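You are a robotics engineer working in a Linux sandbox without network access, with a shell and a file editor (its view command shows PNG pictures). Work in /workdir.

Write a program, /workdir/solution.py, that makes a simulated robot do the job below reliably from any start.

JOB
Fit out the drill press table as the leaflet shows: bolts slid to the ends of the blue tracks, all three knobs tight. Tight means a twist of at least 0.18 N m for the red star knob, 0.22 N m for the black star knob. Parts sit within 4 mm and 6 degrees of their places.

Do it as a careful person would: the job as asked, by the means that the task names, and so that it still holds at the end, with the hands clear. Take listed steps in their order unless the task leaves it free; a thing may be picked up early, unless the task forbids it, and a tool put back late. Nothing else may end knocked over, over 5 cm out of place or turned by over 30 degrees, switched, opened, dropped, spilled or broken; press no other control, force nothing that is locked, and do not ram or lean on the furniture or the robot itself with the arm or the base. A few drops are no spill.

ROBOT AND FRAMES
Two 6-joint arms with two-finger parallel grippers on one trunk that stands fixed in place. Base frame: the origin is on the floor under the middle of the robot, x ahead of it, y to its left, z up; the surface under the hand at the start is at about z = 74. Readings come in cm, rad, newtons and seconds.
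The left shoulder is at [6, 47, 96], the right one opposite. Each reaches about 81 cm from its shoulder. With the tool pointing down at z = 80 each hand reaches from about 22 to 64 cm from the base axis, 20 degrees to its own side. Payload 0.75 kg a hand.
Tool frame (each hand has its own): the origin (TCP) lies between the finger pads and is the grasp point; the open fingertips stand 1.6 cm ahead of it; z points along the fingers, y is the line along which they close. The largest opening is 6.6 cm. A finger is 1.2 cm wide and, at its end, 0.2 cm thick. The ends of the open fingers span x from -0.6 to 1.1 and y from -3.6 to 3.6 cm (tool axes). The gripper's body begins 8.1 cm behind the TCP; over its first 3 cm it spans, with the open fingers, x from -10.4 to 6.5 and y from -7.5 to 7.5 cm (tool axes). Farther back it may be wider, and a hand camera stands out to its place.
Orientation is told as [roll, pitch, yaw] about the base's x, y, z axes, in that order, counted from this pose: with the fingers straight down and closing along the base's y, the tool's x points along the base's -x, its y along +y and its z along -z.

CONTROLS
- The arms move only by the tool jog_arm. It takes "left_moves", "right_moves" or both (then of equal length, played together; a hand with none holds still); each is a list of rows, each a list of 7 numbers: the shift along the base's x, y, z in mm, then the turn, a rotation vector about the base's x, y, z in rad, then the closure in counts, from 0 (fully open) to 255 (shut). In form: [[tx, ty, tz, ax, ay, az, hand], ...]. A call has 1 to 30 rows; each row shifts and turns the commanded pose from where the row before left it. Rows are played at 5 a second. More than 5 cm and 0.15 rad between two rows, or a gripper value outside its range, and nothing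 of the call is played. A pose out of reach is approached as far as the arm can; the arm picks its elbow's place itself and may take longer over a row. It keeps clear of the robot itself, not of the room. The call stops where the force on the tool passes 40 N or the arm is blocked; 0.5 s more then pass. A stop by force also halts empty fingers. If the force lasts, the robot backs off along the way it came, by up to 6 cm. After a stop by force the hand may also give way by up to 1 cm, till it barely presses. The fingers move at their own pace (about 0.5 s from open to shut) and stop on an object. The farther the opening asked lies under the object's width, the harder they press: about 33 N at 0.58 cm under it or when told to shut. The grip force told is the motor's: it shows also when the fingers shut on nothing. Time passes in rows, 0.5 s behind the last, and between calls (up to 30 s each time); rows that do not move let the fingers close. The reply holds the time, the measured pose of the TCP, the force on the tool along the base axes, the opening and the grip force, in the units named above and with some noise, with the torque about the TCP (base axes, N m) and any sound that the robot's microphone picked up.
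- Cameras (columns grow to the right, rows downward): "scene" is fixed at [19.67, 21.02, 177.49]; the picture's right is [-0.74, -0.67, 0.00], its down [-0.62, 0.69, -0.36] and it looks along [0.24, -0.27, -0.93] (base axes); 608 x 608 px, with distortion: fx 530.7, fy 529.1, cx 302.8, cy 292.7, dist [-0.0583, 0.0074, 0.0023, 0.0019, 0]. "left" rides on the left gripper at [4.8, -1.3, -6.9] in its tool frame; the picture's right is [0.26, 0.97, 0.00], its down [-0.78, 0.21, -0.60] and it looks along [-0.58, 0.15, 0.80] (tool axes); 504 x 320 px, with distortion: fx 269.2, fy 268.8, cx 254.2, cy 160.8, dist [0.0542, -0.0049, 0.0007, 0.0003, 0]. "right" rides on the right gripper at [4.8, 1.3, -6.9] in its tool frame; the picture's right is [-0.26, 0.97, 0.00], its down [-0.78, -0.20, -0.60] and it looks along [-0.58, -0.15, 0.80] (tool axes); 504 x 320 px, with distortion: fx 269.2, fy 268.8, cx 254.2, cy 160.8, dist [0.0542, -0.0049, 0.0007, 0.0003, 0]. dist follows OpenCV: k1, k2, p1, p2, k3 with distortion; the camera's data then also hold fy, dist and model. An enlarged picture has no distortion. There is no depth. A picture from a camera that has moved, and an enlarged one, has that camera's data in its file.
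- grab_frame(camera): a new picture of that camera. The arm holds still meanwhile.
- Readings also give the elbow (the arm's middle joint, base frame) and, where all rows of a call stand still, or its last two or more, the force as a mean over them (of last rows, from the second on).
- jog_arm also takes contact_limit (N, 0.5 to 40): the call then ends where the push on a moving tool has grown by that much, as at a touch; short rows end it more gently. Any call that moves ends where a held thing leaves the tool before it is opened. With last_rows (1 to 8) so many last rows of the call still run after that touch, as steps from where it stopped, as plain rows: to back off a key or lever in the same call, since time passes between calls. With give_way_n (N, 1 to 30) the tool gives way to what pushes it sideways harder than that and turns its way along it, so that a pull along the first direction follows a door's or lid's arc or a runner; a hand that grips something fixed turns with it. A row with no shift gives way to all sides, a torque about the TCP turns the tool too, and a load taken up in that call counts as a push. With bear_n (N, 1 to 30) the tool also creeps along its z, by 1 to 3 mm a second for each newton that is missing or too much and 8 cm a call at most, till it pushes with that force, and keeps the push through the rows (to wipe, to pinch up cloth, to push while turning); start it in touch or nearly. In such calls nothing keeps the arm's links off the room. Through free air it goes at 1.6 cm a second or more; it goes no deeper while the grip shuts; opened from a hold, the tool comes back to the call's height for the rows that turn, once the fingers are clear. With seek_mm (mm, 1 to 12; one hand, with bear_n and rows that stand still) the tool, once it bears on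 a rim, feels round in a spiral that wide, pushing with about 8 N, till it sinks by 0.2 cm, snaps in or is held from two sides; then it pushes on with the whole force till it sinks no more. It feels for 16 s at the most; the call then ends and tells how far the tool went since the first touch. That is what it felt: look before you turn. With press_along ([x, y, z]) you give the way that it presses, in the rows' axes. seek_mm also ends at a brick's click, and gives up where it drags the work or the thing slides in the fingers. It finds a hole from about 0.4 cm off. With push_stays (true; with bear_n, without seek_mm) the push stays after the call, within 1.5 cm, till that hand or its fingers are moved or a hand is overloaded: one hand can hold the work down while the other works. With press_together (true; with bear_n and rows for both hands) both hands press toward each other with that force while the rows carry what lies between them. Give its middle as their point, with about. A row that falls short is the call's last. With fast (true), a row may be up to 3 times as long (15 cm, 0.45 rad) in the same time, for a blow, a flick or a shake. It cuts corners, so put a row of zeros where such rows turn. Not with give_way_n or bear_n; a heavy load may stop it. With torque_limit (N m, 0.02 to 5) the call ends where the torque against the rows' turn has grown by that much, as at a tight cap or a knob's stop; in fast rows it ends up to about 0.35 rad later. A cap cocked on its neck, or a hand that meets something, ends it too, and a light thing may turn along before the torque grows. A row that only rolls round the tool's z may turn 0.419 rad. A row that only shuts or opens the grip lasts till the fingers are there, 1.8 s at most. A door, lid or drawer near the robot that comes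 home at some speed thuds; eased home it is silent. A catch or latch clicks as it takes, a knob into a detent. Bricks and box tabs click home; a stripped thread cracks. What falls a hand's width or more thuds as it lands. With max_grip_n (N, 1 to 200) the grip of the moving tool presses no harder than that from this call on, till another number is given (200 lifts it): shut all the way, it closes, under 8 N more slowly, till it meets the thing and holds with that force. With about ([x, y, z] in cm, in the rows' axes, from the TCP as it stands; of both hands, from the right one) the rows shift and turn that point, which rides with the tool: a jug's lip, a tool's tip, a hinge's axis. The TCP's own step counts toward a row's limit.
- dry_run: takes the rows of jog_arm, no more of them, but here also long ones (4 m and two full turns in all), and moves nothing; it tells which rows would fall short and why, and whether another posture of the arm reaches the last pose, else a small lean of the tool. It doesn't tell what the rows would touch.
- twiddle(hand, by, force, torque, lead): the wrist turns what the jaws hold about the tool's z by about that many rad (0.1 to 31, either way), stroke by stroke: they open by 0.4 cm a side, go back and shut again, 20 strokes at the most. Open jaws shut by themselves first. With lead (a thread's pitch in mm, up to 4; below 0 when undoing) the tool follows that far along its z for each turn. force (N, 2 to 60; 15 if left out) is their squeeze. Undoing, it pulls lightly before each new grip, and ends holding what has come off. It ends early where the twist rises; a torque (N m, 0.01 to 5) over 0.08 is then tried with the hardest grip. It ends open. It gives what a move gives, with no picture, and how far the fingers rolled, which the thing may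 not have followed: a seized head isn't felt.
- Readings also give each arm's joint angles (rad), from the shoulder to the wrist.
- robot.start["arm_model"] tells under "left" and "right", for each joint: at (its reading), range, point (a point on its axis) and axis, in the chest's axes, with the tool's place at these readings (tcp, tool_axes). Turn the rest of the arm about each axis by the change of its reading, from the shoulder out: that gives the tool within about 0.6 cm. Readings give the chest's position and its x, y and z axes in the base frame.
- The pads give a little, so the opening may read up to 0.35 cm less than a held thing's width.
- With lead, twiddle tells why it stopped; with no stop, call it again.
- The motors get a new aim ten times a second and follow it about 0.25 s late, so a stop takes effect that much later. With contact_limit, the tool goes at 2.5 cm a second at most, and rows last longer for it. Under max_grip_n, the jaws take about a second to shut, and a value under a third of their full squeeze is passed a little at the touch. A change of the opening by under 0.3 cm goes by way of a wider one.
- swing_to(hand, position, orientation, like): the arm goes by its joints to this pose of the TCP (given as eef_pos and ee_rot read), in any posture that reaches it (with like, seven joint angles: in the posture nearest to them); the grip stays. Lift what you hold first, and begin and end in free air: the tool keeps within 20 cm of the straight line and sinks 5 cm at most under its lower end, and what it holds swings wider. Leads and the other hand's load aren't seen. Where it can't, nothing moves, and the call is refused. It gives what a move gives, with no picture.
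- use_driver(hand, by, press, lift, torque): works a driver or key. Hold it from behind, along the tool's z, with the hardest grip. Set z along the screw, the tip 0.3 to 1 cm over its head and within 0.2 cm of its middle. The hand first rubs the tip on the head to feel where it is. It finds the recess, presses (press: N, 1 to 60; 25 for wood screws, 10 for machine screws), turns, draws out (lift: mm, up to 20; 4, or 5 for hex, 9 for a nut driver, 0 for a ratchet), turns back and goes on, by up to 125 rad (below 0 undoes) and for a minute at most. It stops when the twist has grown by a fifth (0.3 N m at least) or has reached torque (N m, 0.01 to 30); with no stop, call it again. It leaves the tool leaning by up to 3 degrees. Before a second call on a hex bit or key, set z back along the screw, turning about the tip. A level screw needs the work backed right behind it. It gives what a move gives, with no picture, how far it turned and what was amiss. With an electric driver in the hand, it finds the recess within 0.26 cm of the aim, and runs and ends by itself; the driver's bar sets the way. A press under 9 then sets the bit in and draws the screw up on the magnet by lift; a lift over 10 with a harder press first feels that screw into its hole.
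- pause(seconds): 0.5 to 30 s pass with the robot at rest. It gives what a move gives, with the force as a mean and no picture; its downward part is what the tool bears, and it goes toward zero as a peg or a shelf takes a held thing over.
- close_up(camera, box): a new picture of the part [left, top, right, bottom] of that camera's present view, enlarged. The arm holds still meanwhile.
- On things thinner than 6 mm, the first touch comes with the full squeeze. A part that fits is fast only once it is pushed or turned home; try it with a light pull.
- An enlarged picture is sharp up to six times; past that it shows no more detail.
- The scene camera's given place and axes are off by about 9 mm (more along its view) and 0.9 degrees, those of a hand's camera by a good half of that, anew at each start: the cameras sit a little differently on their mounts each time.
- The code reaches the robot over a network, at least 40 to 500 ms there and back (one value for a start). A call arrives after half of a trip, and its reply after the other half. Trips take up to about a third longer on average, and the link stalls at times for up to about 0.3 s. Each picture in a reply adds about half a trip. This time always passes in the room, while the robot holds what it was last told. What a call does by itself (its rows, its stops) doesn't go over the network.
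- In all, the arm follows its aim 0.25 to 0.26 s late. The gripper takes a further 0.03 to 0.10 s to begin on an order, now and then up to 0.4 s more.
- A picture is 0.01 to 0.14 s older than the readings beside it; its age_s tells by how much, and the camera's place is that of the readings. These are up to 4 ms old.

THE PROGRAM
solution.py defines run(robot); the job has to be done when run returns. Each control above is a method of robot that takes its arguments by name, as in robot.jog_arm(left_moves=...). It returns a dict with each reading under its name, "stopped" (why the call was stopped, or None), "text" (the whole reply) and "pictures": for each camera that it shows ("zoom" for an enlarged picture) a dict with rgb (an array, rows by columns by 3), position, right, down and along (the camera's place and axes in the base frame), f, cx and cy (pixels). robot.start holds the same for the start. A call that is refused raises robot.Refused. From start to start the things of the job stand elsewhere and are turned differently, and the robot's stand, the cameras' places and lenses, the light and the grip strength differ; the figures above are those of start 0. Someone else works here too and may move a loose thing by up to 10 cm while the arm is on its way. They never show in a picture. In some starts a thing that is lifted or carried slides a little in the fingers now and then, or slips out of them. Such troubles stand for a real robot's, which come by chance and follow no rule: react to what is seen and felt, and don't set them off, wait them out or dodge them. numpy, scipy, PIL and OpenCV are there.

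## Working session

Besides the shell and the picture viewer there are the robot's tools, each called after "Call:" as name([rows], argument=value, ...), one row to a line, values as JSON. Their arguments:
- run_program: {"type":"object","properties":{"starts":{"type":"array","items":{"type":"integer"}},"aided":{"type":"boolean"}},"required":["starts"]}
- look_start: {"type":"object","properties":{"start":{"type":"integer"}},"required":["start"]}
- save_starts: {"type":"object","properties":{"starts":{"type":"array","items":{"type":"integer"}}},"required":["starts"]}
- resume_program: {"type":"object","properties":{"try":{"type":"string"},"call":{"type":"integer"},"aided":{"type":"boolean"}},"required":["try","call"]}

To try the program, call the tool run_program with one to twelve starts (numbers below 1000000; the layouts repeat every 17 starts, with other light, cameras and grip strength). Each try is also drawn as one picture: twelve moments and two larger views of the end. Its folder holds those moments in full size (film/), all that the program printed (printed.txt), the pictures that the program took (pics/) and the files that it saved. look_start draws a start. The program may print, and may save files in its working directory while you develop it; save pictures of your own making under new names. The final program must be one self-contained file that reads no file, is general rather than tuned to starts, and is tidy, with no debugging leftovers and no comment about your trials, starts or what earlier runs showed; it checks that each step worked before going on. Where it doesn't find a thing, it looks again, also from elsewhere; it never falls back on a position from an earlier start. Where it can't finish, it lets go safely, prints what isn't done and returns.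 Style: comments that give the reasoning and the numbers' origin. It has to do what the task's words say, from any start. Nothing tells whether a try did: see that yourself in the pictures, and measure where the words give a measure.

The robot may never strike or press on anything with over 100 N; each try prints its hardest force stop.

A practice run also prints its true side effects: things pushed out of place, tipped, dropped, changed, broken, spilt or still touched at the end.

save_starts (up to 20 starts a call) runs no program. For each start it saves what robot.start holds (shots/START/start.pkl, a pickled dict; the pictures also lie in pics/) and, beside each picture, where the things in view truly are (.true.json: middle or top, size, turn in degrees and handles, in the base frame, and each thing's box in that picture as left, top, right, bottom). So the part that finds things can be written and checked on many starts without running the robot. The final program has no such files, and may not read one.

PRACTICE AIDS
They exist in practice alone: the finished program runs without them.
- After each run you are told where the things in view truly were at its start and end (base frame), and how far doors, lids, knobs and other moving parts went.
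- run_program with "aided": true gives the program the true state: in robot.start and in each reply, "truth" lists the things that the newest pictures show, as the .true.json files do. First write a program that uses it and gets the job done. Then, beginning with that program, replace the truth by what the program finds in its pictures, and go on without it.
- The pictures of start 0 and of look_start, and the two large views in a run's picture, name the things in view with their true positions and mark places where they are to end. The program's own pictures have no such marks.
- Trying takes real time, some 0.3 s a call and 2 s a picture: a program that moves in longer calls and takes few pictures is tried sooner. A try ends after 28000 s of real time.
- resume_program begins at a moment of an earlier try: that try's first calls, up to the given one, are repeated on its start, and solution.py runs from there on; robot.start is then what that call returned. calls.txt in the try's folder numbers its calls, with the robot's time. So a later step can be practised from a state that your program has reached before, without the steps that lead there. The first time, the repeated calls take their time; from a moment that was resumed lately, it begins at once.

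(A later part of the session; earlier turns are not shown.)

```bash
cd /workdir; cat src/b_solid.py src/d_edges.py
```

```text
# ---------------------------------------------------------------- solids

# A colour is (mean log brightness, log red/green, log blue/green), measured in
# pictures against the bench mat beside it, so light and colour cast drop out.
# The last number is how far the brightness strays. Steel is grey on top, but
# its sides mirror the room, and may be brighter or darker than anything.
COLOURS = {
    "bench": (0.0, 0.0, 0.0, 0.2), "birch": (0.45, 0.2, -0.15, 0.2),
    "pocket": (0.1, 0.2, -0.17, 0.3), "blue": (-0.03, -0.5, 0.39, 0.2),
    "slot": (-0.35, -0.5, 0.4, 0.3), "cherry": (0.17, 0.5, -0.24, 0.2),
    "scale": (0.25, 0.26, -1.2, 0.25), "fibre": (0.09, 0.37, -0.22, 0.2),
    "walnut": (-0.14, 0.34, -0.06, 0.2), "bore": (-0.8, 0.45, -0.3, 0.5),
    "grey": (0.35, 0.08, 0.08, 0.2), "recess": (-0.4, 0.07, 0.1, 0.4),
    "steel": (0.4, 0.08, 0.09, 0.45), "mirror": (0.4, 0.08, 0.09, 1.0),
    "brass": (-0.1, 0.32, -0.54, 0.3),
    "black": (-0.8, 0.1, 0.07, 0.3), "red": (-0.35, 1.25, 0.0, 0.25),
    "gold": (0.3, 0.3, -0.5, 0.35), "thread": (-0.8, 0.55, -0.65, 0.5),
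    "finger": (-0.6, 0.14, 0.03, 0.7), "paper": (0.75, 0.08, 0.05, 0.2),
}
PAINT = {name: i for i, name in enumerate(COLOURS)}
PALETTE = np.array(list(COLOURS.values()))
# Side faces are darker than tops by this much; the rounded knobs show no such edge.
SHADE = np.array([0 if name in ("black", "red", "mirror") else 0.5 for name in COLOURS])
FAR = 1e6  # the depth of a ray that hits nothing


class Prism:
    """A convex solid between two level polygons, corners counterclockwise.

    A cut is taken away from the shape's other solids and paints what it bares.
    A solid that is not sharp hides things, but its edges are not looked for.
    """

    def __init__(self, outline, z0, z1, colour, top=None, cut=False, sharp=True):
        self.paint, self.cut, self.sharp = PAINT[colour], cut, sharp
        low = np.c_[outline, np.full(len(outline), z0)]
        high = np.c_[outline if top is None else top, np.full(len(outline), z1)]
        sides = unit(np.cross(np.roll(low, -1, 0) - low, high - low))
        self.normals = np.r_[sides, [UP, -UP]]
        self.offsets = np.r_[(sides * low).sum(1), z1, -z0]
        self.corners = np.r_[low, high]
        self.lines = [np.array(line) for a, b in
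                      ((low, np.roll(low, -1, 0)), (high, np.roll(high, -1, 0)), (low, high))
                      for line in zip(a, b)]

    def edges(self, eye):
        return self.lines

    def distance(self, points):
        """A lower bound on the nearest point's distance; below zero if one is inside."""
        return (points @ self.normals.T - self.offsets).max(1).min(initial=FAR)

    def span(self, eye, rays):
        """Where each ray enters and leaves, and the normals that face it there."""
        rate = rays @ self.normals.T
        depth = (self.offsets - self.normals @ eye) / np.where(abs(rate) < 1e-9, 1e-9, rate)
        enter, leave = np.where(rate < 0, depth, -FAR), np.where(rate >= 0, depth, FAR)
        return (enter.max(1), leave.min(1),
                self.normals[enter.argmax(1)], -self.normals[leave.argmin(1)])


class Round(Prism):
    """An upright cylinder."""

    def __init__(self, radius, z0, z1, colour, at=(0, 0), **kind):
        self.radius, self.at, self.heights = radius, np.array(at, float), (z0, z1)
        x, y = at
        super().__init__(rectangle(x - radius, x + radius, y - radius, y + radius),
                         z0, z1, colour, **kind)

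    def rim(self, angles, z):
        return np.c_[self.at + self.radius * np.c_[np.cos(angles), np.sin(angles)],
                     np.broadcast_to(z, len(angles))]

    def edges(self, eye):
        rims = [self.rim(np.linspace(k, k + 1, 13) * np.pi / 2, z)
                for z in self.heights for k in range(4)]
        away = eye[:2] - self.at
        if norm(away) <= self.radius:
            return rims
        towards, half = np.arctan2(away[1], away[0]), np.arccos(self.radius / norm(away))
        return rims + [self.rim(np.full(2, towards + s * half), self.heights) for s in (-1, 1)]

    def span(self, eye, rays):
        enter, leave, front, back = super().span(eye, rays)
        away, flat = eye[:2] - self.at, rays[:, :2]
        a, b = (flat * flat).sum(1) + 1e-12, flat @ away
        root = b * b - a * (away @ away - self.radius ** 2)
        near, far = ((-b + s * np.sqrt(abs(root))) / a for s in (-1, 1))
        out = [np.c_[(away + flat * t[:, None]) / self.radius, 0 * t] for t in (near, far)]
        return (np.where(root > 0, np.maximum(enter, near), FAR), np.minimum(leave, far),
                np.where((near > enter)[:, None], out[0], front),
                np.where((far < leave)[:, None], -out[1], back))


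def rectangle(x0, x1, y0, y1):
    x0, x1, y0, y1 = *sorted((x0, x1)), *sorted((y0, y1))
    return np.array([(x0, y0), (x1, y0), (x1, y1), (x0, y1)], float)


def block(length, width, z0, z1, colour, at=(0, 0), **kind):
    return Prism(rectangle(-length / 2, length / 2, -width / 2, width / 2) + at,
                 z0, z1, colour, **kind)


class Shape:
    """Solids less cuts. It looks the same after a turn by its period."""

    def __init__(self, solids, period=2 * np.pi):
        self.solids, self.period = solids, period
        corners = np.concatenate([s.corners for s in solids if not s.cut])
        self.low, self.high = corners.min(0), corners.max(0)
        self.hull = Prism(rectangle(self.low[0], self.high[0], self.low[1], self.high[1]),
                          self.low[2], self.high[2], "bench")
        self.radius = norm(corners[:, :2]).max()
        self.top = self.from_above(min(0.8, self.radius / 5), 0)[0]

    def from_above(self, pitch, border):
        """Points on the top surface, their paints, and the points of the border around."""
        axes = [np.linspace(a - border + 0.01, b + border - 0.01,
                            int((b - a + 2 * border) / pitch) + 2)
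                for a, b in zip(self.low[:2], self.high[:2])]
        points = grid(*axes).reshape(-1, 3)
        depth, paint, _ = self.cast(1e4 * UP, points / 1e4 - UP)
        hit = depth < FAR
        points[hit, 2] = 1e4 - depth[hit]
        return points[hit], paint[hit], points[~hit]

    def cast(self, eye, rays):
        """The depth, paint and normal that each ray meets first."""
        depth, paint = np.full(len(rays), FAR), np.zeros(len(rays), int)
        normal = np.tile(UP, (len(rays), 1))
        enter, leave = self.hull.span(eye, rays)[:2]
        near = np.flatnonzero((enter <= leave) & (leave > 0))
        if not len(near):
            return depth, paint, normal
        spans = [(s, s.span(eye, rays[near])) for s in self.solids]
        cuts = [(s.paint, span) for s, span in spans if s.cut]
        for solid, (enter, leave, facing, _) in spans:
            if solid.cut:
                continue
            colour = np.full(len(near), solid.paint)
            for cut_paint, (begin, end, _, wall) in cuts * 2:  # twice: cuts overlap
                inside = (begin <= enter) & (enter < end)
                if inside.any():
                    enter = np.where(inside, end, enter)
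                    facing = np.where(inside[:, None], wall, facing)
                    colour[inside] = cut_paint
            hit = (0 < enter) & (enter < leave) & (enter < depth[near])
            depth[near[hit]], paint[near[hit]] = enter[hit], colour[hit]
            normal[near[hit]] = facing[hit]
        return depth, paint, normal


# ---------------------------------------------------------------- pictures

def colour_of(rgb):
    logs = np.log(np.maximum(rgb, 0) + 6)  # the 6 tames the grain in the blacks
    return np.stack([logs.mean(-1), logs[..., 0] - logs[..., 1],
                     logs[..., 2] - logs[..., 1]], -1)


class Picture:
    """A picture with its lens. The camera's axes are right, down and along."""

    def __init__(self, data, camera):
        self.camera, self.rgb = camera, np.asarray(data["rgb"], np.float32)
        self.size = np.array(self.rgb.shape[1::-1])
        self.f = np.array([data["f"], data.get("fy", data["f"])])
        self.centre = np.array([data["cx"], data["cy"]])
        self.dist = data.get("dist", [0] * 5)
        self.read = pose(squared([data[k] for k in ("right", "down", "along")]),
                         data["position"])
        self.covered = np.zeros((1, 1), bool)  # a coarse mask of what stands before the lens

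    def project(self, points):
        """Pixels of points in the camera's axes; far outside where not in view."""
        z = np.maximum(points[..., 2], 0.5)
        x, y = (np.clip(points[..., i] / z, -1.6, 1.6) for i in (0, 1))
        k1, k2, p1, p2 = self.dist[:4]
        r = x * x + y * y
        gain = 1 + k1 * r + k2 * r * r
        pixels = self.centre + self.f * np.stack(
            [x * gain + 2 * p1 * x * y + p2 * (r + 2 * x * x),
             y * gain + 2 * p2 * x * y + p1 * (r + 2 * y * y)], -1)
        return np.where(points[..., 2:] > 0.5, pixels, -1e4)

    def shows(self, pixels, border=0):
        return ((pixels >= border) & (pixels <= self.size - 1 - border)).all(-1)

    def cover(self, things):
        """Mark the pixels that these things hide, and a margin for their models' errors."""
        pixels = (np.indices((63, 40)).T.reshape(-1, 2) + 0.5) * self.size / (63, 40)
        rays = np.c_[(pixels - self.centre) / self.f, np.ones(len(pixels))]
        rays[:, :2] -= (self.project(rays) - pixels) / self.f  # undoes the distortion
        depth = render(staged(things, self.camera), rays)[0].reshape(40, 63)
        self.covered = ndimage.binary_dilation(depth < FAR, iterations=2)

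    def clear(self, pixels):
        cells = np.clip(pixels / self.size, 0, 0.999)[..., ::-1] * self.covered.shape
        return self.shows(pixels) & ~self.covered[tuple(np.moveaxis(cells.astype(int), -1, 0))]

    def sample(self, pixels):
        pixels = pixels.astype(np.float32)
        return cv2.remap(self.rgb, pixels[..., 0], pixels[..., 1], cv2.INTER_CUBIC,
                         borderMode=cv2.BORDER_REPLICATE)


def staged(things, camera, x=None):
    """A scene for a camera: each known thing's shape, its pose in the camera and its up."""
    back = inv(camera.pose(x))
    return [(t.shape, back @ t.pose(x), t.pose(x)[2, :3]) for t in things if t.known]


def render(scene, rays):
    """Depth and expected colour along rays."""
    depth, colour = np.full(len(rays), FAR), np.tile(PALETTE[0], (len(rays), 1))
    for shape, T, up in scene:
        d, paint, normal = shape.cast(inv(T)[:3, 3], rays @ T[:3, :3])
        hit = d < depth
        depth[hit], colour[hit] = d[hit], PALETTE[paint[hit]]
        colour[hit, 0] += SHADE[paint[hit]] * (np.maximum(normal[hit] @ up, 0) - 1)
    return depth, colour


def likeliest(score, covariance, count):
    """The step that scores best for its likelihood, by draws that close in on it."""
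    draws, best = np.random.default_rng(0), np.zeros(6)
    root = np.linalg.cholesky(covariance + 1e-12 * np.eye(6))
    for size in (1.0, 0.5, 0.25, 0.12):
        tried = np.r_[[best], best + size * draws.normal(size=(count, 6))]
        best = tried[(score(tried @ root.T, size) - 0.003 * (tried ** 2).sum(1)).argmax()]
    return root @ best


class Patch:
    """The colours that a shape and its surroundings should show, at points strewn over it."""

    WEIGHT = np.array([1, 2.5, 2.5])  # hue counts for more: shadows leave it alone

    def __init__(self, picture, shape, T, scene):
        self.picture, self.T = picture, T
        border = np.array([1, 1, 0]) * (0.5 + 0.1 * shape.radius)
        seen = apply(T, np.random.default_rng(0).uniform(
            shape.low - border, shape.high + border, (500, 3)))
        rays = seen / np.maximum(seen[:, 2:], 0.5)
        depth = shape.cast(inv(T)[:3, 3], rays @ T[:3, :3])[0][:, None]
        self.points = apply(inv(T), np.where(depth < FAR, rays * depth, seen))
        self.colours = render(scene, rays)[1][:, :3] * self.WEIGHT

    def likeness(self, steps, size=None):
        """How the picture correlates with them after each step; less if little is in view."""
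        moved = self.points @ Rotation.from_rotvec(steps[:, 3:]).as_matrix().transpose(0, 2, 1)
        pixels = self.picture.project(apply(self.T, moved + steps[:, None, :3]))
        clear = self.picture.clear(pixels)[..., None]
        a, b = ((c - (c * clear).sum(1, keepdims=True) / (clear.sum(1, keepdims=True) + 1e-6))
                * clear for c in (colour_of(self.picture.sample(pixels)) * self.WEIGHT,
                                  self.colours))
        return ((a * b).sum((1, 2)) / np.sqrt((a * a).sum((1, 2)) * (b * b).sum((1, 2)) + 1e-6)
                * np.minimum(1, clear.mean((1, 2)) / 0.4))


class Edges:
    """Points on those edges of a shape that should show, and where they do show."""

    SPACING = 5  # pixels between points; each is averaged over as many
    FLANK = 2.5  # pixels from an edge at which its two colours are read

    def __init__(self, picture, shape, T, scene):
        self.picture = picture
        points, along, lines = self.strew(shape, T)
        seen = apply(T, points)
        pixels = picture.project(seen)
        along = unit(picture.project(apply(T, points + 0.01 * along)) - pixels)
        across = np.c_[-along[:, 1], along[:, 0]]
        rays = np.concatenate([seen / seen[:, 2:] + np.c_[across * s / picture.f, 0 * lines]
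                               for s in (-self.FLANK, -0.5, 0.5, self.FLANK)])
        depth, colour = render(scene, rays)
        gap = depth.reshape(4, -1)[1:3] - seen[:, 2]
        far_a, a, b, far_b = colour.reshape(4, -1, 4)
        # Kept: not hidden, with a contrast, and with no other edge close beside it.
        keep = ((gap.min(0) > -0.3) & (gap.min(0) < 0.3) & (abs(b - a).max(1) > 0.17)
                & (abs(far_a - a).max(1) < 0.2) & (abs(far_b - b).max(1) < 0.2))
        self.points, self.lines, self.pixels = points[keep], lines[keep], pixels[keep]
        self.across, self.depth = across[keep], seen[keep, 2]
        self.contrast = (b - a)[keep, :3]
        self.stray = np.hypot(a[keep, 3], b[keep, 3])

    def strew(self, shape, T):
        picture, found = self.picture, [np.zeros((0, 7))]
        lines = [line for s in shape.solids if s.sharp for line in s.edges(inv(T)[:3, 3])]
        for number, line in enumerate(lines):
            if len(line) == 2:  # in pieces, since one end may lie far out of view
                line = np.linspace(*line, 25)
            pixels = picture.project(apply(T, line))
            inside = picture.shows(pixels, -150)
            run = np.r_[0, np.cumsum(norm(np.diff(pixels, axis=0)) * inside[1:] * inside[:-1])]
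            count = int(run[-1] / self.SPACING + 0.5)
            if count:
                at = (np.arange(count) + 0.5) * run[-1] / count
                i = np.searchsorted(run, at) - 1
                piece = line[i + 1] - line[i]
                found.append(np.c_[line[i] + piece * ((at - run[i]) / np.diff(run)[i])[:, None],
                                   unit(piece), np.full(count, number)])
        found = np.concatenate(found)
        found = found[picture.shows(picture.project(apply(T, found[:, :3])), 5)]
        return found[:, :3], found[:, 3:6], found[:, 6].astype(int)

    def slopes(self, T):
        """Pixels across each edge for a small step of the shape, in its own axes."""
        seen = apply(T, self.points)
        g = self.across * self.picture.f / seen[:, 2:]
        g = np.c_[g, -(g * seen[:, :2]).sum(1) / seen[:, 2]] @ T[:3, :3]
        return np.c_[g, np.cross(self.points, g)]

    def moved(self, T):
        """Pixels by which each point has moved across its edge with the shape at T."""
        return ((self.picture.project(apply(T, self.points)) - self.pixels) * self.across).sum(1)

    def scan(self, reach):
        """Score the steps in colour within reach pixels of each point, by half pixels."""
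        flank = int(2 * self.FLANK)
        s = np.arange(-2 * reach - flank, 2 * reach + flank + 1) / 2
        line = self.pixels[:, None] + self.across[:, None] * s[:, None]
        along = self.across[:, None, ::-1] * (1, -1)
        rgb = sum(self.picture.sample(line + k * along) for k in range(-2, 3)) / 5
        steep = ndimage.convolve1d(norm(np.gradient(rgb, axis=1)), [0.25, 0.5, 0.25], axis=1)
        before, here, after = (steep[:, flank + k:len(s) - flank + k] for k in (-1, 0, 1))
        a, b = rgb[:, :-2 * flank], rgb[:, 2 * flank:]
        found, wanted = colour_of(b) - colour_of(a), self.contrast[:, None]
        hue = 0.05 + 0.25 * abs(wanted[..., 1:]).max(-1) + self.stray[:, None] ** 3 / 2
        spread = np.stack([self.stray[:, None] + 0.25 * abs(wanted[..., 0]), hue, hue], -1)
        agrees = np.where(self.stray[:, None] < 1,  # at a mirror, any step will do
                          (found * Patch.WEIGHT * unit(wanted * Patch.WEIGHT)).sum(-1),
                          norm(found * Patch.WEIGHT))
        crisp = here / (norm(b - a) + 10)  # a shadow's border is soft, an edge is not
        self.score = (np.exp(-0.5 * (((found - wanted) / spread) ** 2).sum(-1))
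                      * np.clip(agrees / 0.3, 0, 1) * np.clip(crisp / 0.1, 0, 1) ** 2
                      * (here >= before) * (here > after) * (here > 1.5))
        self.offsets = s[flank:-flank] + 0.25 * (before - after) / np.minimum(
            before - 2 * here + after, -1e-6)
        self.reach = reach

    def vote(self, slopes, covariance):
        """The offsets of the likely pose that most points agree on."""
        def votes(steps, size):
            slack = max(3.0, 0.6 * size * self.reach)
            score = ndimage.gaussian_filter1d(ndimage.maximum_filter1d(
                self.score ** 0.5, int(slack), axis=1), slack / 3, axis=1)
            at = np.rint(2 * (steps @ slopes.T + self.reach)).astype(int)
            return (score[np.arange(len(slopes)), np.clip(at, 0, 4 * self.reach)]
                    * (abs(at - 2 * self.reach) <= 2 * self.reach)).mean(1)
        return slopes @ likeliest(votes, covariance, 600)

    def pick(self, expected, width):
        """The best step near the expected offsets, and whether there is one."""
        grid = np.arange(-2 * self.reach, 2 * self.reach + 1) / 2
        score = self.score * np.exp(-0.5 * ((grid - expected[:, None]) / width) ** 2)
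        return self.offsets[np.arange(len(score)), score.argmax(1)], score.max(1) > 0.08
```

```bash
cd /workdir; cat src/e_belief.py src/g_search.py src/h_cell.py
```

```text
# ---------------------------------------------------------------- belief

class Belief:
    """A Kalman filter over the corrections to all poses and calibrations."""

    def __init__(self):
        self.x, self.P = np.zeros(0), np.zeros((0, 0))

    def add(self, spread):
        slots = len(self.x) + np.arange(len(spread))
        self.x, self.P = np.pad(self.x, (0, len(slots))), np.pad(self.P, (0, len(slots)))
        self.reset(slots, spread)
        return slots

    def reset(self, slots, spread):
        self.x[slots] = self.P[slots] = self.P[:, slots] = 0
        self.P[slots, slots] = np.square(spread)

    def fade(self, slots, kept, noise):
        self.x[slots] *= kept
        self.P[slots] *= kept
        self.P[:, slots] *= kept
        self.P[np.ix_(slots, slots)] += noise

    def derivative(self, function, x, slots):
        """How a pose steps, in its own axes, with each correction."""
        back, result = inv(function(x)), np.zeros((6, len(x)))
        for i in set(slots):
            T = back @ function(x + 1e-4 * (np.arange(len(x)) == i))
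            result[:, i] = np.r_[T[:3, 3], T[2, 1], T[0, 2], T[1, 0]] / 1e-4
        return result

    def updated(self, x, H, misses, weights):
        """The belief after measurements that were linearised at x."""
        A = H.T @ (H * weights[:, None])
        P = np.linalg.solve(np.eye(len(x)) + self.P @ A, self.P)
        return self.x + P @ (H.T @ (weights * misses) + A @ (x - self.x)), (P + P.T) / 2


class Frame:
    """Something with an uncertain pose, in the room or riding on a parent."""

    def __init__(self, belief, base=np.eye(4), spread=np.zeros(6), parent=None):
        self.belief, self.own = belief, belief.add(np.zeros(6))
        self.put(base, spread, parent)

    def put(self, base, spread, parent=None):
        self.base, self.parent = base, parent
        self.belief.reset(self.own, spread)

    def loosen(self, spread, frame=None):
        """Allow for a slip, given along and about its own axes or those of a pose."""
        T = np.eye(4) if frame is None else inv(self.pose()) @ frame
        R = T[:3, :3]
        root = np.block([[R, np.cross(T[:3, 3], R.T).T], [0 * R, R]]) * spread
        self.belief.fade(self.own, 1.0, root @ root.T)

    def slots(self):
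        return np.r_[self.own, self.parent.slots()] if self.parent else self.own

    def local(self, x=None):
        return self.base @ step((self.belief.x if x is None else x)[self.own])

    def pose(self, x=None):
        return self.parent.pose(x) @ self.local(x) if self.parent else self.local(x)


class Thing(Frame):
    """A part of the job. Until it has been found, its place is not known."""

    def __init__(self, belief, name, shape):
        super().__init__(belief)
        self.name, self.shape, self.known = name, shape, False

    def put(self, base, spread, parent=None):
        super().put(base, spread, parent)
        self.known = True

    def resting(self, slack):
        """The spread of a pose that may be off by slack cm, but lies flat on its support."""
        return slack * np.array([1, 1, 0.005, 0.0005, 0.0005, min(0.2, 1 / self.shape.radius)])

    def supports(self):
        """What it rides on, down to the thing on the bench or the arm."""
        below = self.parent.supports() if isinstance(self.parent, Thing) else []
        return [self.parent, *below] if self.parent else []


def sight(picture, thing, T):
    """Take in that a search found the thing at T, to about 6 mm across the line of sight."""
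    belief, camera = thing.belief, picture.camera
    D = belief.derivative(lambda x: inv(camera.pose(x)) @ thing.pose(x), belief.x,
                          np.r_[thing.slots(), camera.slots()])
    miss = step_of(inv(thing.pose()) @ T)
    ray = unit(apply(inv(thing.pose()), camera.pose()[:3, 3]))
    across = np.eye(3) - np.outer(ray, ray)
    belief.x, belief.P = belief.updated(
        belief.x, np.r_[across @ D[:3], D[5:]],
        np.r_[across @ miss[:3], wrap(miss[5], thing.shape.period)],
        1 / np.array([0.6, 0.6, 0.6, 0.8 / thing.shape.radius]) ** 2)


def align(picture, thing, others):
    """Fit a thing to a picture; the belief is left as it is.

    Returns the share of the expected edge points that were found, or None if
    too little of the thing is in view to tell, and the belief after the fit.
    """
    belief, camera = thing.belief, picture.camera
    slots = np.r_[thing.slots(), camera.slots()]
    things = [thing] + [t for t in others if t is not thing]

    def in_camera(x):
        return inv(camera.pose(x)) @ thing.pose(x)

    def by_edges(x, P):
        for attempt in range(4):
            T = in_camera(x)
            edges = Edges(picture, thing.shape, T, staged(things, camera, x))
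            if len(edges.points) < 10:
                return None, x, P
            D, slopes = belief.derivative(in_camera, x, slots), edges.slopes(T)
            covariance = D @ P @ D.T
            doubt = np.sqrt(((slopes @ covariance) * slopes).sum(1).max())
            edges.scan(int(np.clip(3 * doubt, 6 if attempt == 1 else 3, 60)))
            expected = edges.vote(slopes, covariance) if doubt > 1.5 else np.zeros(len(slopes))
            width = (2.0 + 0.05 * edges.reach, 3.0, 1.5, 1.5)[attempt]
            offsets, found = edges.pick(expected, width)
            # An edge is located to 0.25 px and modelled to 0.12 mm. Its points share
            # these errors, so a whole edge counts as no more than four points.
            sigma = np.hypot(0.25, 0.012 * picture.f[0] / edges.depth)
            count = np.bincount(edges.lines, found)[edges.lines]
            weights = found * np.minimum(1, 4 / (count + 1e-6)) / sigma ** 2
            misses, off = offsets, offsets - expected
            for scale in (width, width / 2, 0, 0):
                robust = 1 / (1 + (off / np.maximum(scale, 2 * sigma)) ** 2)
                x, P = belief.updated(x, slopes @ D, misses, weights * robust)
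                misses = off = offsets - edges.moved(in_camera(x))
            if attempt and abs(offsets - misses).max() < 1:
                break
        # Long edges count less in the share, so that a part slid along them is noticed.
        return np.average(found & (abs(misses) < 0.5 + 2.5 * sigma),
                          weights=np.bincount(edges.lines)[edges.lines] ** -0.5), x, P

    x, P = belief.x, belief.P
    D = belief.derivative(in_camera, x, slots)
    covariance = D @ P @ D.T + 1e-12 * np.eye(6)
    doubt = np.sqrt(np.diag(covariance) @ np.repeat([0.5, 0.5 * thing.shape.radius ** 2], 3))
    near = 0.05 + 0.025 * thing.shape.radius
    if doubt < 2 * near:
        return by_edges(x, P)
    # Edges are easily mistaken for each other from far off. So the colours lead the way too.
    patch = Patch(picture, thing.shape, in_camera(x),
                  staged([t for t in things if t is thing or t.name != "fingers"], camera))
    jump = P @ D.T @ np.linalg.solve(covariance, likeliest(patch.likeness, covariance, 400))
    led = by_edges(x + jump, P * (near / doubt) ** 2)
    return led if (led[0] or 0) > 0.8 else max(led, by_edges(x, P), key=lambda fit: fit[0] or 0)

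# ---------------------------------------------------------------- search

class Survey:
    """One picture, laid flat on a grid over the bench, to find things anywhere in it."""

    PITCH = 0.5
    GRID = grid(np.arange(12, 92, PITCH), np.arange(-75, 80, PITCH))

    def __init__(self, picture):
        self.picture, self.layers = picture, {}
        self.back = inv(picture.camera.pose())
        # The mat is the commonest colour in the middle of the bench. Its brightness
        # is followed from place to place, as the light falls off.
        colour, seen = self.layer(0)
        middle = seen & (abs(self.GRID[..., 0] - 45) < 20) & (abs(self.GRID[..., 1]) < 55)
        sample = colour[middle & (colour[..., 1] < 0.1)][::7]
        if len(sample) < 50:
            raise Failed("the picture does not show the bench")
        guesses = sample[::len(sample) // 50]
        near = (abs(sample - guesses[:, None]) < (0.2, 0.04, 0.04)).all(-1)
        self.mat = sample[near[near.sum(1).argmax()]].mean(0)
        self.bare = seen & (abs(colour - self.mat) < (0.6, 0.08, 0.08)).all(-1)
        self.light = (ndimage.gaussian_filter((colour[..., 0] - self.mat[0]) * self.bare, 12)
                      / (ndimage.gaussian_filter(self.bare * 1.0, 12) + 0.02))

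    def layer(self, height):
        """The colours over the grid at this height, and where the picture shows them."""
        if height not in self.layers:
            pixels = self.picture.project(apply(self.back, self.GRID + (BENCH + height) * UP))
            self.layers[height] = colour_of(self.picture.sample(pixels)), self.picture.clear(pixels)
        return self.layers[height]

    def likeness(self, paint, height):
        colour, seen = self.layer(height)
        off = colour - self.mat - PALETTE[paint, :3]
        off[..., 0] -= self.light
        hue = 0.06 + 0.25 * abs(PALETTE[paint, 1:3]).max()
        return np.where(seen, 1 / (1 + ((off / (1.3 * PALETTE[paint, 3], hue, hue)) ** 2).sum(-1)
                                   ** 2 / 4), 0.2).astype(np.float32)

    def candidates(self, shape, floor=0.0, count=4):
        """Likely poses of a shape: its colours from above, with other colours around."""
        points, paints, border = shape.from_above(min(0.5, shape.radius / 8), 1.2)
        away, nearest = cKDTree(points[:, :2]).query(border[:, :2])
        border[:, 2] = points[nearest, 2]
        # Only the foot of a tall thing counts, as the rest may reach out of the picture.
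        low = points[:, 2] < 4
        points, paints, border = points[low], paints[low], border[low[nearest] & (away > 0.6)]
        groups = [(p, points[paints == p], min(1, 8 * (paints == p).mean())) for p in set(paints)]
        groups += [(np.bincount(paints).argmax(), border, -1), (PAINT["bench"], border, 0.6)]
        draws, probes, maps = np.random.default_rng(0), [], {}
        pad = int((shape.radius + 3) / self.PITCH)
        for paint, places, weight in groups:
            places = draws.permutation(places)[:int(60 * abs(weight)) + 1]
            for place in places:
                key = paint, round(floor + place[2])
                if key not in maps:
                    maps[key] = np.pad(self.likeness(*key), pad)
                probes.append((maps[key], place, np.float32(weight / len(places))))
        rows, columns = self.GRID.shape[:2]
        best, yaws = np.full((rows, columns), -FAR), np.zeros((rows, columns))
        for yaw in np.arange(0, shape.period, 0.7 / shape.radius / (1 + (shape.radius < 3))):
            score, R = np.zeros((rows, columns), np.float32), turn(UP * yaw)
            for likeness, place, weight in probes:
                i, j = pad + np.rint((R @ place)[:2] / self.PITCH).astype(int)
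                score += weight * likeness[i:i + rows, j:j + columns]
            yaws[score > best], best = yaw, np.maximum(best, score)
        peaks = np.argwhere((best == ndimage.maximum_filter(best, 9)) & (best > 0.45))
        return [level(*self.GRID[i, j, :2], BENCH + floor, yaws[i, j])
                for i, j in sorted(peaks, key=lambda peak: -best[tuple(peak)])[:count]]

    def bench(self):
        """The outline of the bench: the hull of the largest stretch of bare mat."""
        labels = ndimage.label(ndimage.binary_opening(self.bare, iterations=2))[0]
        largest = labels == np.bincount(labels.ravel())[1:].argmax() + 1
        places = self.GRID[largest]
        return places[ConvexHull(places[:, :2]).vertices] + BENCH * UP


# ---------------------------------------------------------------- the work place

class Cell:
    """The robot and the things on its bench: looking, finding and moving about."""

    def __init__(self, robot):
        self.robot, self.belief = robot, Belief()
        self.arms = [Arm(robot, self.belief, side) for side in ("left", "right")]
        self.view = Picture(robot.start["pictures"]["scene"], None)
        self.camera = Frame(self.belief, self.view.read, [0.9, 0.9, 1.5, 0.016, 0.016, 0.016])
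        self.things, self.outline = [], None

    def add(self, kind, *details, **more):
        self.things.append(kind(self.belief, *details, **more))
        return self.things[-1]

    # ---- looking

    def picture(self, point=None, size=None):
        """From the scene camera, like Arm.picture."""
        if point is None:
            return Picture(self.robot.grab_frame(camera="scene")["pictures"]["scene"], self.camera)
        return Picture(enlarge(self.robot, "scene", self.view,
                               apply(inv(self.camera.pose()), point), size), self.camera)

    def scenery(self):
        return self.things + [arm.jaws for arm in self.arms]

    def fit(self, picture, thing, least=0.5, slips=(np.zeros(6),), frame=None):
        """Take in how a thing shows, if at least this share of its edges is found.

        It may have slipped, by the spreads given in rising order. One picture tells
        little of depth, so a larger slip is only believed where it fits clearly better.
        """
        belief, best = self.belief, None
        before = belief.x, belief.P
        for slip in slips:
            belief.P = before[1].copy()
            thing.loosen(slip, frame)
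            share, *after = align(picture, thing, self.scenery())
            if (share or 0) >= least:
                best, least = after, share + 0.12
            if least > 0.87 and best:
                break
        belief.x, belief.P = best or before
        return bool(best)

    def calibrate(self, arm):
        """Find the camera's mount from where the fingers show, open and nearly shut."""
        found = []
        for gap, point in ((OPENING, None), (2.5, apply(arm.pose(), TIP / 2 * UP))):
            arm.grip(gap)
            picture = arm.picture(point, 4.5)
            picture.cover([])
            found.append(self.fit(picture, arm.jaws, 0.7))
        arm.grip(OPENING)
        return all(found)

    def confirm(self, eye, picture, thing, T, support):
        """Check by its edges and colours that the thing lies at T, either way round."""
        belief, radius = self.belief, thing.shape.radius
        if radius * picture.f[0] < 30 * norm(T[:3, 3] - picture.camera.pose()[:3, 3]):
            picture = eye.picture(apply(T, thing.shape.high[2] / 2 * UP), 2 * radius + 6)
        before = belief.x.copy(), belief.P.copy(), thing.base, thing.parent, thing.known
        best, kept = 0, before
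        for flip in (0, np.pi) if thing.shape.period > 4 else (0,):
            X = T @ level(0, 0, 0, flip)
            thing.put(inv(support.pose()) @ X if support else X, thing.resting(4), support)
            sight(picture, thing, X)
            share, belief.x, belief.P = align(picture, thing, self.scenery())
            alike = Patch(picture, thing.shape, inv(picture.camera.pose()) @ thing.pose(),
                          staged(self.things, picture.camera)).likeness(np.zeros((1, 6)))[0]
            if (share or 0) > 0.42 and alike > 0.3 and share + alike > max(best, 0.9):
                best, kept = share + alike, (belief.x, belief.P, thing.base, support, True)
            belief.x, belief.P = before[0].copy(), before[1].copy()
        belief.x, belief.P, thing.base, thing.parent, thing.known = kept
        return best > 0

    def search(self, eye, picture, things, support=None):
        """Look for these things all over a picture. Returns those that are still missing."""
        survey, missing = Survey(picture), []
        floor = support.shape.high[2] if support else 0.0
        for thing in things:
            taken = [t.pose()[:2, 3] for t in self.things
                     if t.known and t not in (thing, support) and thing not in t.supports()]
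            if not any(self.confirm(eye, picture, thing, T, support)
                       for T in survey.candidates(thing.shape, floor)
                       if all(norm(T[:2, 3] - place) > 2.5 for place in taken)):
                missing.append(thing)
        if eye is self and self.outline is None:
            self.outline = [apply(inv(self.camera.pose()), p) for p in survey.bench()]
        return missing

    def find(self, things, needed=True):
        """Search from the scene camera, then with each hand over its half of the bench."""
        for arm in self.arms:
            self.park(arm)
        things = self.search(self, self.picture(), things)
        for arm, (out, swing) in itertools.product(
                self.arms, ((30, 0.2), (30, 0.9), (46, 0.8), (46, 0.3), (42, -0.2))):
            if things and needed:
                heading = -swing * np.sign(arm.chain.shoulder[1])
                place = apply(level(*arm.chain.shoulder[:2], BENCH + 24, heading), (out, 0, 0))
                self.travel(arm, pointing(place, heading, -0.15))
                things = self.search(arm, arm.picture(), things)
        if things and needed:
            raise Failed(f"the {things[0].name} is not to be seen")

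    def spot(self, eye, picture, thing):
        """Fit a thing and what it lies on. If one is not there, it has been moved: search."""
        base, *upper = *thing.supports()[::-1], thing
        for loose in (base, *upper[-1:]):
            if (not self.fit(picture, loose, 0.5, (loose.resting(0.04), loose.resting(0.8)))
                    and self.search(eye, picture, [loose], loose.parent)):
                raise Lost(loose)

    def visit(self, arm, thing, aside=0.0):
        """Look at a thing from above, with the whole of it in view."""
        place = thing.pose()[:3, 3]
        heading = np.arctan2(*(place - arm.chain.shoulder)[1::-1]) + aside
        self.travel(arm, arm.drawn_in(pointing(place, heading, 0) @ shift(8, 0, -20), 4.0))
        picture = arm.picture()
        self.spot(arm, picture, thing)
        return picture

    # ---- moving about

    def obstacles(self, *skipped):
        return np.concatenate([apply(t.pose(), t.shape.top) for t in self.things
                               if t.known and t not in skipped] + [np.zeros((0, 3))])

    @staticmethod
    def clearance(T, gap, points, load=None):
        """The room around the hand at T. The fingers, placed by sight, need 7 mm less."""
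        points = apply(inv(T), points[norm(points - T[:3, 3]) < 30])
        room = [solid.distance(points) for solid in HAND]
        room += [solid.distance(points) + 0.7 for solid in jaws_shape(round(gap, 2)).solids]
        if load:
            room.append(load.shape.hull.distance(apply(inv(load.local()), points)))
        return min(*room, apply(T, HAND[0].corners)[:, 2].min() - BENCH)

    def park(self, arm):
        """Fold an arm at its own side, out of the way and out of the scene camera's view."""
        if not arm.parked:
            heading = 0.9 * np.sign(arm.chain.shoulder[1])
            place = apply(level(*arm.chain.shoulder[:2], BENCH + 26, heading), (26, 0, 0))
            if arm.parked is None:
                arm.swing(arm.joints_for(pointing(place, heading, 0)))
            else:
                self.travel(arm, pointing(place, heading, 0), alone=False)
            arm.parked = True

    def travel(self, arm, T, alone=True):
        """Go up, over and down to T, no higher than is needed to stay clear."""
        for other in self.arms:
            if alone and other is not arm:
                self.park(other)
        arm.parked, points, load = False, self.obstacles(arm.held), arm.held
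        hull = apply(load.local(), load.shape.hull.corners) if load else np.array([TIP * UP])
        for attempt in range(3):
            start = arm.pose()
            hang = max(-(hull @ X[2, :3]).min() for X in (start, T))
            # Loose parts stand up to 6 cm high, also where they are not known to be.
            for height, inward in itertools.product((7.5, 11, 15, 21), (0, 0.3, 0.6)):
                up, over = (arm.drawn_in(shift(z=max(0, BENCH + height + hang - X[2, 3])) @ X)
                            for X in (start, T))
                a, b = arm.joints_for(up), arm.joints_for(over)
                share = np.linspace(0, 1, int(abs(b - a).max() / 0.06) + 2)[:, None]
                across = a + (b - a) * share + np.sin(np.pi * share) * inward * np.array(
                    [0, -1, 1.3, 0, -0.3, 0])
                poses = [arm.pose(q=q) for q in across]
                if all(self.clearance(X, arm.gap, points, load) > min(
                        2.5, 0.9 + 0.3 * min(norm(X[:3, 3] - Y[:3, 3]) for Y in (up, over)))
                       and apply(X, hull)[:, 2].min() > BENCH + 6.5 for X in poses):
                    break
            else:
                raise Failed("there is no clear way for the hand")
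            if arm.follow(arm.line(up) + list(across[2::2]) + [b] + arm.line(T, over)):
                arm.learn()
                return
        raise Failed("the arm is blocked on its way")
```

```bash
cd /workdir; cat src/i_handle.py src/j_plan.py
```

```text
# ---------------------------------------------------------------- picking and placing

LEANS = np.radians([0, 10, 18, 25, 31, 36])  # a leaning tool reaches up to 12 cm farther
SEATED = np.array([0.1, 0.1, 0.03, 0.005, 0.005, 0.02])  # the play of a part in its seat
SLIP = np.array([0.3, 0.02, 0.3, 0.008, 0.08, 0.008])  # between the pads, in the tool's axes
# Where to aim in turn, in cm, when a part does not go in: within the fits' chamfers.
FEELERS = 0.13 * np.array([(0, 0), (0, 0), (1, 0), (-1, 0), (0, 1), (0, -1)])


class Part(Thing):
    """A thing that is handled, and the ways in which the fingers may hold it.

    The pads close over width, on the point middle, bite cm behind the
    fingertips and side cm to the camera's side of the TCP. Setting it down on
    its way counts as much as detour in strain.
    """

    def __init__(self, belief, name, shape, width, middle, bite, headings, side=0.3,
                 opening=OPENING, detour=1.0):
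        super().__init__(belief, name, shape)
        self.width, self.opening, self.detour = width, opening, detour
        self.pad, self.middle = np.array([side, 0, TIP - bite]), np.array(middle, float)
        self.grips = np.array([pointing(self.middle, heading, lean) @ shift(*-self.pad)
                               for heading in np.radians(headings) for lean in LEANS])
        self.leaning = np.tile(LEANS > 0, len(headings))
        self.turns = np.array([level(0, 0, 0, a) for a in np.arange(0, 6.2, shape.period)])
        self.seat = self.entrance = None  # where it belongs, and where it is put in


class Seat:
    """A place on a host, or on the bench.

    A part meets it entry cm above the place, and is let go release cm above it.
    """

    def __init__(self, host, local, entry=0.0, release=0.0, upright=False):
        self.host, self.local, self.upright = host, local, upright
        self.entry, self.release = entry, release

    def pose(self, x=0.0, y=0.0, z=0.0):
        return (self.host.pose() if self.host else np.eye(4)) @ self.local @ shift(x, y, z)

    def on_table(self):
        """Its pose in the table's axes, once its host is in place."""
        return self.host.seat.on_table() @ self.local if self.host.seat else self.local

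    def miss(self, part):
        """How far a part is shifted and turned from here; a turn by its period is none."""
        T = inv(self.pose()) @ part.pose()
        yaw = yaw_of(T)
        return step_of(T @ level(0, 0, 0, wrap(yaw, part.shape.period) - yaw))


class Handler(Cell):
    """Picks parts up and sets them down, guided by the hand's camera."""

    def holding(self, part, places, upright=False, margin=0.3):
        """The strain of holding a part at these places: by arm, place and grip."""
        poses = places[..., None, :, :] @ part.grips
        cost = np.array([arm.chain.strain(poses, margin) for arm in self.arms])
        return np.where(part.leaning & upright, np.inf, cost)

    def choose(self, part, targets, costs):
        """The best arm, target and grip for which there is room, and their cost.

        The costs are those of holding the part at the targets: by arm, target and grip.
        """
        def has_room(T, points):
            return self.clearance(T, part.opening, points) > 0.75

        here, points = part.pose(), self.obstacles()
        picking = self.holding(part, here)
        picking[:, [not has_room(here @ grip, points) for grip in part.grips]] = np.inf
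        total, points = costs + picking[:, None], self.obstacles(part)
        for index in np.argsort(total, None)[:min(400, np.isfinite(total).sum())]:
            a, target, g = np.unravel_index(index, total.shape)
            if has_room(targets[target] @ part.grips[g], points):
                return self.arms[a], target, part.grips[g], total.flat[index]
        return None, None, None, np.inf

    def fetch(self, part, targets, costs):
        """Pick a part up for the best of the targets. Returns the arm and the target's number."""
        for _ in range(4):
            arm, target, grip = self.choose(part, targets, costs)[:3]
            if not arm:
                raise Failed(f"no hand can take the {part.name} where it has to go")
            if self.grasp(arm, part, grip):
                self.take_over(arm, part, grip)
                return arm, target
        raise Failed(f"the {part.name} could not be gripped")

    def grasp(self, arm, part, grip):
        """Shut the fingers on a part. False if it was elsewhere, or they missed it."""
        planned = part.pose()
        self.travel(arm, arm.drawn_in(planned @ grip @ shift(1.5, 0, -7)))
        arm.grip(part.opening)
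        self.spot(arm, arm.picture(), part)
        moved = step_of(inv(planned) @ part.pose())
        if norm(moved[:3]) > 1.0 or abs(moved[5]) > 0.25:
            return False
        # Look again with the fingertips just above it, where little is left to go wrong.
        above = shift(z=part.shape.high[2] - part.middle[2] + TIP - part.pad[2] + 0.9)
        arm.follow(arm.line(above @ part.pose() @ grip))
        middle = apply(part.pose(), part.middle)
        self.spot(arm, arm.picture(middle, 2 * part.shape.radius + 4), part)
        if norm(apply(part.pose(), part.middle) - middle) > 1.0:
            return False
        arm.settle(above @ part.pose() @ grip, part.pad, 0.2, 3)
        arm.follow(arm.line(part.pose() @ grip), 1.0)
        near = arm.settle(part.pose() @ grip, part.pad, (0.12, 0.12, 0.07), 8)
        if not near and norm(arm.miss(part.pose() @ grip, part.pad)[:3]) > 0.3:
            return False
        arm.grip(0)
        if not -0.5 < arm.gap - part.width < 0.5:
            arm.grip(part.opening)
            return False
        return True

    @staticmethod
    def take_over(arm, part, grip):
        """From now on the part rides in the hand, centred and squared up by the pads."""
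        seen = inv(arm.pose()) @ part.pose()
        held = pose(turn([0, turn_of((seen @ grip)[:3, :3])[1], 0]) @ grip[:3, :3].T)
        held[:3, 3] = apply(seen, part.middle) * (1, 0, 1) - held[:3, :3] @ part.middle
        part.put(held, np.zeros(6), arm)
        part.loosen([0.1, 0.04, 0.05, 0.015, 0.02, 0.03], arm.pose() @ shift(*part.pad))
        arm.held = part

    def watch(self, arm, seat, size=None):
        """Look at the held part and at its seat, since either may have moved."""
        part = arm.held
        picture = arm.picture(apply(part.pose(), part.shape.high[2] / 3 * UP) if size else None, size)
        if not self.fit(picture, part, 0.45, np.outer((0.04, 1, 3), SLIP),
                        arm.pose() @ shift(*part.pad)):
            raise Failed(f"the {part.name} is not to be made out in the hand")
        if seat.host:
            base, *upper = *seat.host.supports()[::-1], seat.host
            self.spot(arm, picture, base)
            for thing in upper:
                self.fit(picture, thing, 0.55)

    def aim(self, arm, seat, lift):
        """Of the part's turns that look alike, the one that is held best above its seat."""
        poses = seat.pose(z=lift) @ arm.held.turns @ inv(arm.held.local())
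        costs = arm.chain.strain(poses, -0.4)
        if np.isinf(costs.min()):
            raise Failed(f"the hand does not reach the {arm.held.name}'s place")
        return arm.held.turns[costs.argmin()]

    def lower(self, arm, seat):
        """Guide the held part into its seat, down to where it is to be let go."""
        part, size = arm.held, 2 * arm.held.shape.radius + 4
        facing = self.aim(arm, seat, seat.entry)

        def goal(height, aside=(0, 0)):
            return seat.pose(*aside, height) @ facing @ inv(part.local())

        self.travel(arm, arm.drawn_in(goal(seat.entry + 4)))
        self.watch(arm, seat)
        inside = max(seat.release, seat.entry - 0.7)
        for aside in FEELERS:
            arm.follow(arm.line(goal(seat.entry + 0.7)), 1.5)
            self.watch(arm, seat, size)
            foot = part.local()[:3, 3]
            arm.settle(goal(seat.entry + 0.25, aside), foot, (0.06, 0.06, 0.12))
            for height in sorted({inside, seat.release}, reverse=True):
                arm.follow(arm.line(goal(height - 0.1, aside), pitch=0.5), 0.5)
                arm.settle(goal(height - 0.1, aside), foot, (0.3, 0.3, 0.1), 2)
                self.watch(arm, seat, size)
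                if seat.miss(part)[2] > height + 0.15 + 0.3 * (inside - height):
                    break
            else:
                return
        raise Failed(f"the {part.name} does not go into its place")

    def let_go(self, arm, seat, spread=SEATED):
        """Open the fingers and draw them up; the part should now lie in this seat."""
        part, arm.held = arm.held, None
        yaw = yaw_of(inv(seat.pose()) @ part.pose())
        square = part.shape.period > 1.1  # a star or a ring stays turned as it is
        part.put(seat.local @ level(0, 0, 0, yaw - square * wrap(yaw, part.shape.period)),
                 spread, seat.host)
        arm.grip(min(part.width + 1.6, OPENING))
        arm.follow(arm.line(shift(z=4) @ arm.pose()), 1.5)
        arm.grip(OPENING)

    @staticmethod
    def close_look(arm, part):
        """Back off till the part shows just above the fingertips, and take a close-up of it."""
        middle = apply(part.pose(), part.shape.high[2] / 2 * UP)
        x, _, z = apply(inv(arm.pose()), middle)
        far = max(z + 1.5, part.shape.radius + 4)
        arm.follow(arm.line(arm.drawn_in(arm.pose() @ shift(x + 0.36 * far - 2.3, 0, z - far))))
        return arm.picture(middle, 2 * part.shape.radius + 6)

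    def inspect(self, arm, part, seat):
        """Whether a part lies in its seat, with room to spare on the task's 4 mm and 6 degrees."""
        picture = self.close_look(arm, part)
        self.spot(arm, picture, part.supports()[-1])
        if not self.fit(picture, part, 0.55, np.outer((0, 1), [0.4, 0.4, 0.4, 0.1, 0.1, 0.1])):
            raise Lost(part)
        miss = seat.miss(part)
        return norm(miss[:3]) < 0.27 and norm(miss[3:]) < 0.07


# ---------------------------------------------------------------- planning

PLATFORM = 16.0  # the front edge of the robot's own platform, as the scene camera shows it
FOOTPRINT = rectangle(-14, 14, -9.5, 9.5)
# Before each track's mouth, a bolt and the fingers on it need a lane.
LANES = [rectangle(x - 2.5, x + 2.5, TRACK_MOUTH - 4.5, TRACK_MOUTH) for x in (-TRACK_X, TRACK_X)]


def outside(points, box):
    """The level distance of points from a rectangle that lies along their axes."""
    return norm(np.maximum(0, np.maximum(box[0] - points[..., :2], points[..., :2] - box[2])))


class Planner(Handler):
    """Decides where the table goes, and where parts are set down on their way."""

    STRIDE = 1.5  # cm between the table's possible places

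    def bench_room(self, points):
        """How far points lie inside the bench's edge."""
        return inset(points, apply(self.camera.pose(), self.outline))

    def seating(self, part, tables, margin=0.3):
        """The strain at a part's seat, for each pose of the table: by arm, pose, turn and grip."""
        seat = part.entrance or part.seat
        local = seat.on_table() @ shift(z=seat.entry)
        cost = self.holding(part, (tables @ local)[:, None] @ part.turns, seat.upright, margin)
        if part.entrance:  # a bolt goes 5 cm in with this grip, and better all the way
            inside, home = (self.holding(part, (tables @ X)[:, None] @ part.turns, False, margin)
                            for X in (local @ shift(y=5), part.seat.on_table()))
            other = home.min((0, 2, 3), keepdims=True) + 1.0
            cost = np.maximum(np.maximum(cost, inside), np.minimum(home, other))
        return cost

    def effort(self, part, tables, margin=0.3):
        """The strain of fitting a part, for each pose of the table: at once, and by a detour."""
        seating = self.seating(part, tables, margin).min(2)
        picking = self.holding(part, part.pose())
        return ((seating + picking[:, None]).min((0, 2)),
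                seating.min((0, 2)) + min(picking.min(), 9) + part.detour)

    def spots(self, part, reserved):
        """Poses at which a part can be set down, on the bench or on the table's front strip."""
        table, radius = self.table.pose(), part.shape.radius
        local = grid(np.arange(-70, 70, 2.0), np.arange(-70.8, 70, 2.0)).reshape(-1, 3)
        on_table = outside(local, FOOTPRINT) == 0
        local[on_table, 2] = TABLE_TOP
        places = apply(table, local)
        near = (self.bench_room(places) > 2) & (places[:, 0] < 60) & (abs(places[:, 1]) < 55)
        foot = part.shape.top[::len(part.shape.top) // 40] * (1, 1, 0)
        points, found = np.r_[self.obstacles(part), reserved], []
        trees = [cKDTree(points[points[:, 2] > BENCH + z, :2]) for z in (0, TABLE_TOP + 0.2)]
        for yaw in np.arange(0, 6.2, np.pi / 6):
            feet = local[:, None] + apply(level(0, 0, 0, yaw), foot)
            strip = outside(feet, rectangle(-8.3, 8.3, -9.0, -4.6)).max(1) == 0
            for tree, fit in zip(trees, (near & ~on_table, strip)):
                room = apply(table, feet[fit])
                free = ((tree.query(room[..., :2])[0].min(1) > 3.5 - 0.1 * radius)
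                        & (on_table[fit] | (self.bench_room(room).min(1) > 2)))
                found += list(spread_over(table @ level(0, 0, 0, yaw),
                                          places[fit][free] - table[:3, 3]))
        return np.array(found).reshape(-1, 4, 4)

    def detours(self, part, way):
        """Spots clear of the table's way, and the strain of going by each to the part's seat."""
        ground = np.concatenate([grid(*(np.linspace(*box[[0, 2], i], 15) for i in (0, 1)))
                                 for box in (FOOTPRINT, *LANES)]).reshape(-1, 3)
        table = self.table.pose()
        spots = self.spots(part, (apply(table, ground + UP) + way[:, None]).reshape(-1, 3))
        if way.any():  # on the table, it would be where the hand has to pull
            spots = spots[spots[:, 2, 3] < BENCH + 1]
        seating = self.seating(part, spread_over(table, way[-1:])).min(2)
        holding = self.holding(part, spots, margin=1.0)
        onward = np.minimum((holding + seating).min((0, 2)), holding.min((0, 2)) + 6)
        far = norm(spots[:, :2, 3] - part.pose()[:2, 3])
        return spots, holding + (onward + 0.005 * far)[:, None]

    def route(self):
        """The best way to slide the table, as level shifts, and the parts that lie in that way."""
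        T, stride = self.table.pose(), self.STRIDE
        cells = grid(np.arange(-19, 8), np.arange(-26, 27))
        shifts, here = stride * cells, (19, 26)
        moved = norm(shifts) > 0

        def distance(thing, boxes):
            points = apply(inv(T), apply(thing.pose(), thing.shape.top))
            points = points[thing.shape.top[:, 2] < 6]
            return np.array([np.min([outside(points - s @ T[:3, :3], box) for box in boxes])
                             for s in shifts.reshape(-1, 3)]).reshape(moved.shape)

        # What a place costs. One that is still to be reached needs 1 cm more of room.
        corners = apply(T, np.c_[FOOTPRINT, np.zeros(4)])
        over = np.maximum(0, -self.bench_room(corners + shifts[:, :, None]).min(-1))
        cost = np.where(over < 4.5 - moved, 0.4 * over, np.inf) + 0.7 * moved
        lanes = apply(T, np.c_[np.concatenate(LANES), np.zeros(8)])
        cost += 0.5 * np.maximum(0, PLATFORM + 5 - lanes[:, 0].min() - shifts[..., 0])
        things = [t for t in self.things if t.known and t.parent is None and t is not self.table]
        prices = np.array([t.detour if isinstance(t, Part) else 1e3 for t in things])
        room = np.array([distance(t, [FOOTPRINT]) for t in things])
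        wanted = np.minimum(np.where(prices < 1e3, 3.0, 2.0), room[:, here[0], here[1]] - 0.3)
        touched = room < wanted[:, None, None]
        blocking = np.array([distance(t, LANES) <= 0.7 * moved for t in things])
        cost[(touched | blocking)[prices == 1e3].any(0)] = np.inf
        possible = np.isfinite(cost)
        for part in self.parts:
            for fresh, margin in ((possible & moved, 1.2), (possible & ~moved, 0.4)):
                cost[fresh] += np.minimum(*self.effort(part, spread_over(T, shifts[fresh]), margin))
            possible = np.isfinite(cost)

        # What the way there costs: straight, or with one corner.
        pulling = self.holding(self.table, spread_over(T, shifts.reshape(-1, 3)))
        gripped = np.isfinite(pulling.min((0, 2))).reshape(moved.shape)
        best, result = 1e3, None
        for i, j in np.argwhere(possible):
            end = shifts[i, j]
            for via in (end / 2, *(axis * (end @ axis) for axis in (*np.eye(3)[:2], *T.T[:2, :3]))):
                length = norm(via) + norm(end - via)
                way = np.r_[np.linspace(0 * via, via, int(norm(via)) + 2),
                            np.linspace(via, end, int(norm(end - via)) + 2)[1:]]
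                at = tuple(np.clip(np.rint(way[:, :2] / stride).astype(int) + here, 0,
                                   np.array(moved.shape) - 1).T)
                hit = touched[:, at[0], at[1]].any(1) | blocking[:, i, j]
                total = cost[i, j] + prices @ hit + 0.03 * length
                if total < best and (not length or gripped[at].all() and over[at].max() < 4.5):
                    best, result = total, (way, [t for t, h in zip(things, hit) if h])
        if result is None:
            raise Failed("there is no place for the table where the hands reach all its seats")
        self.plan_cost = best
        return result
```

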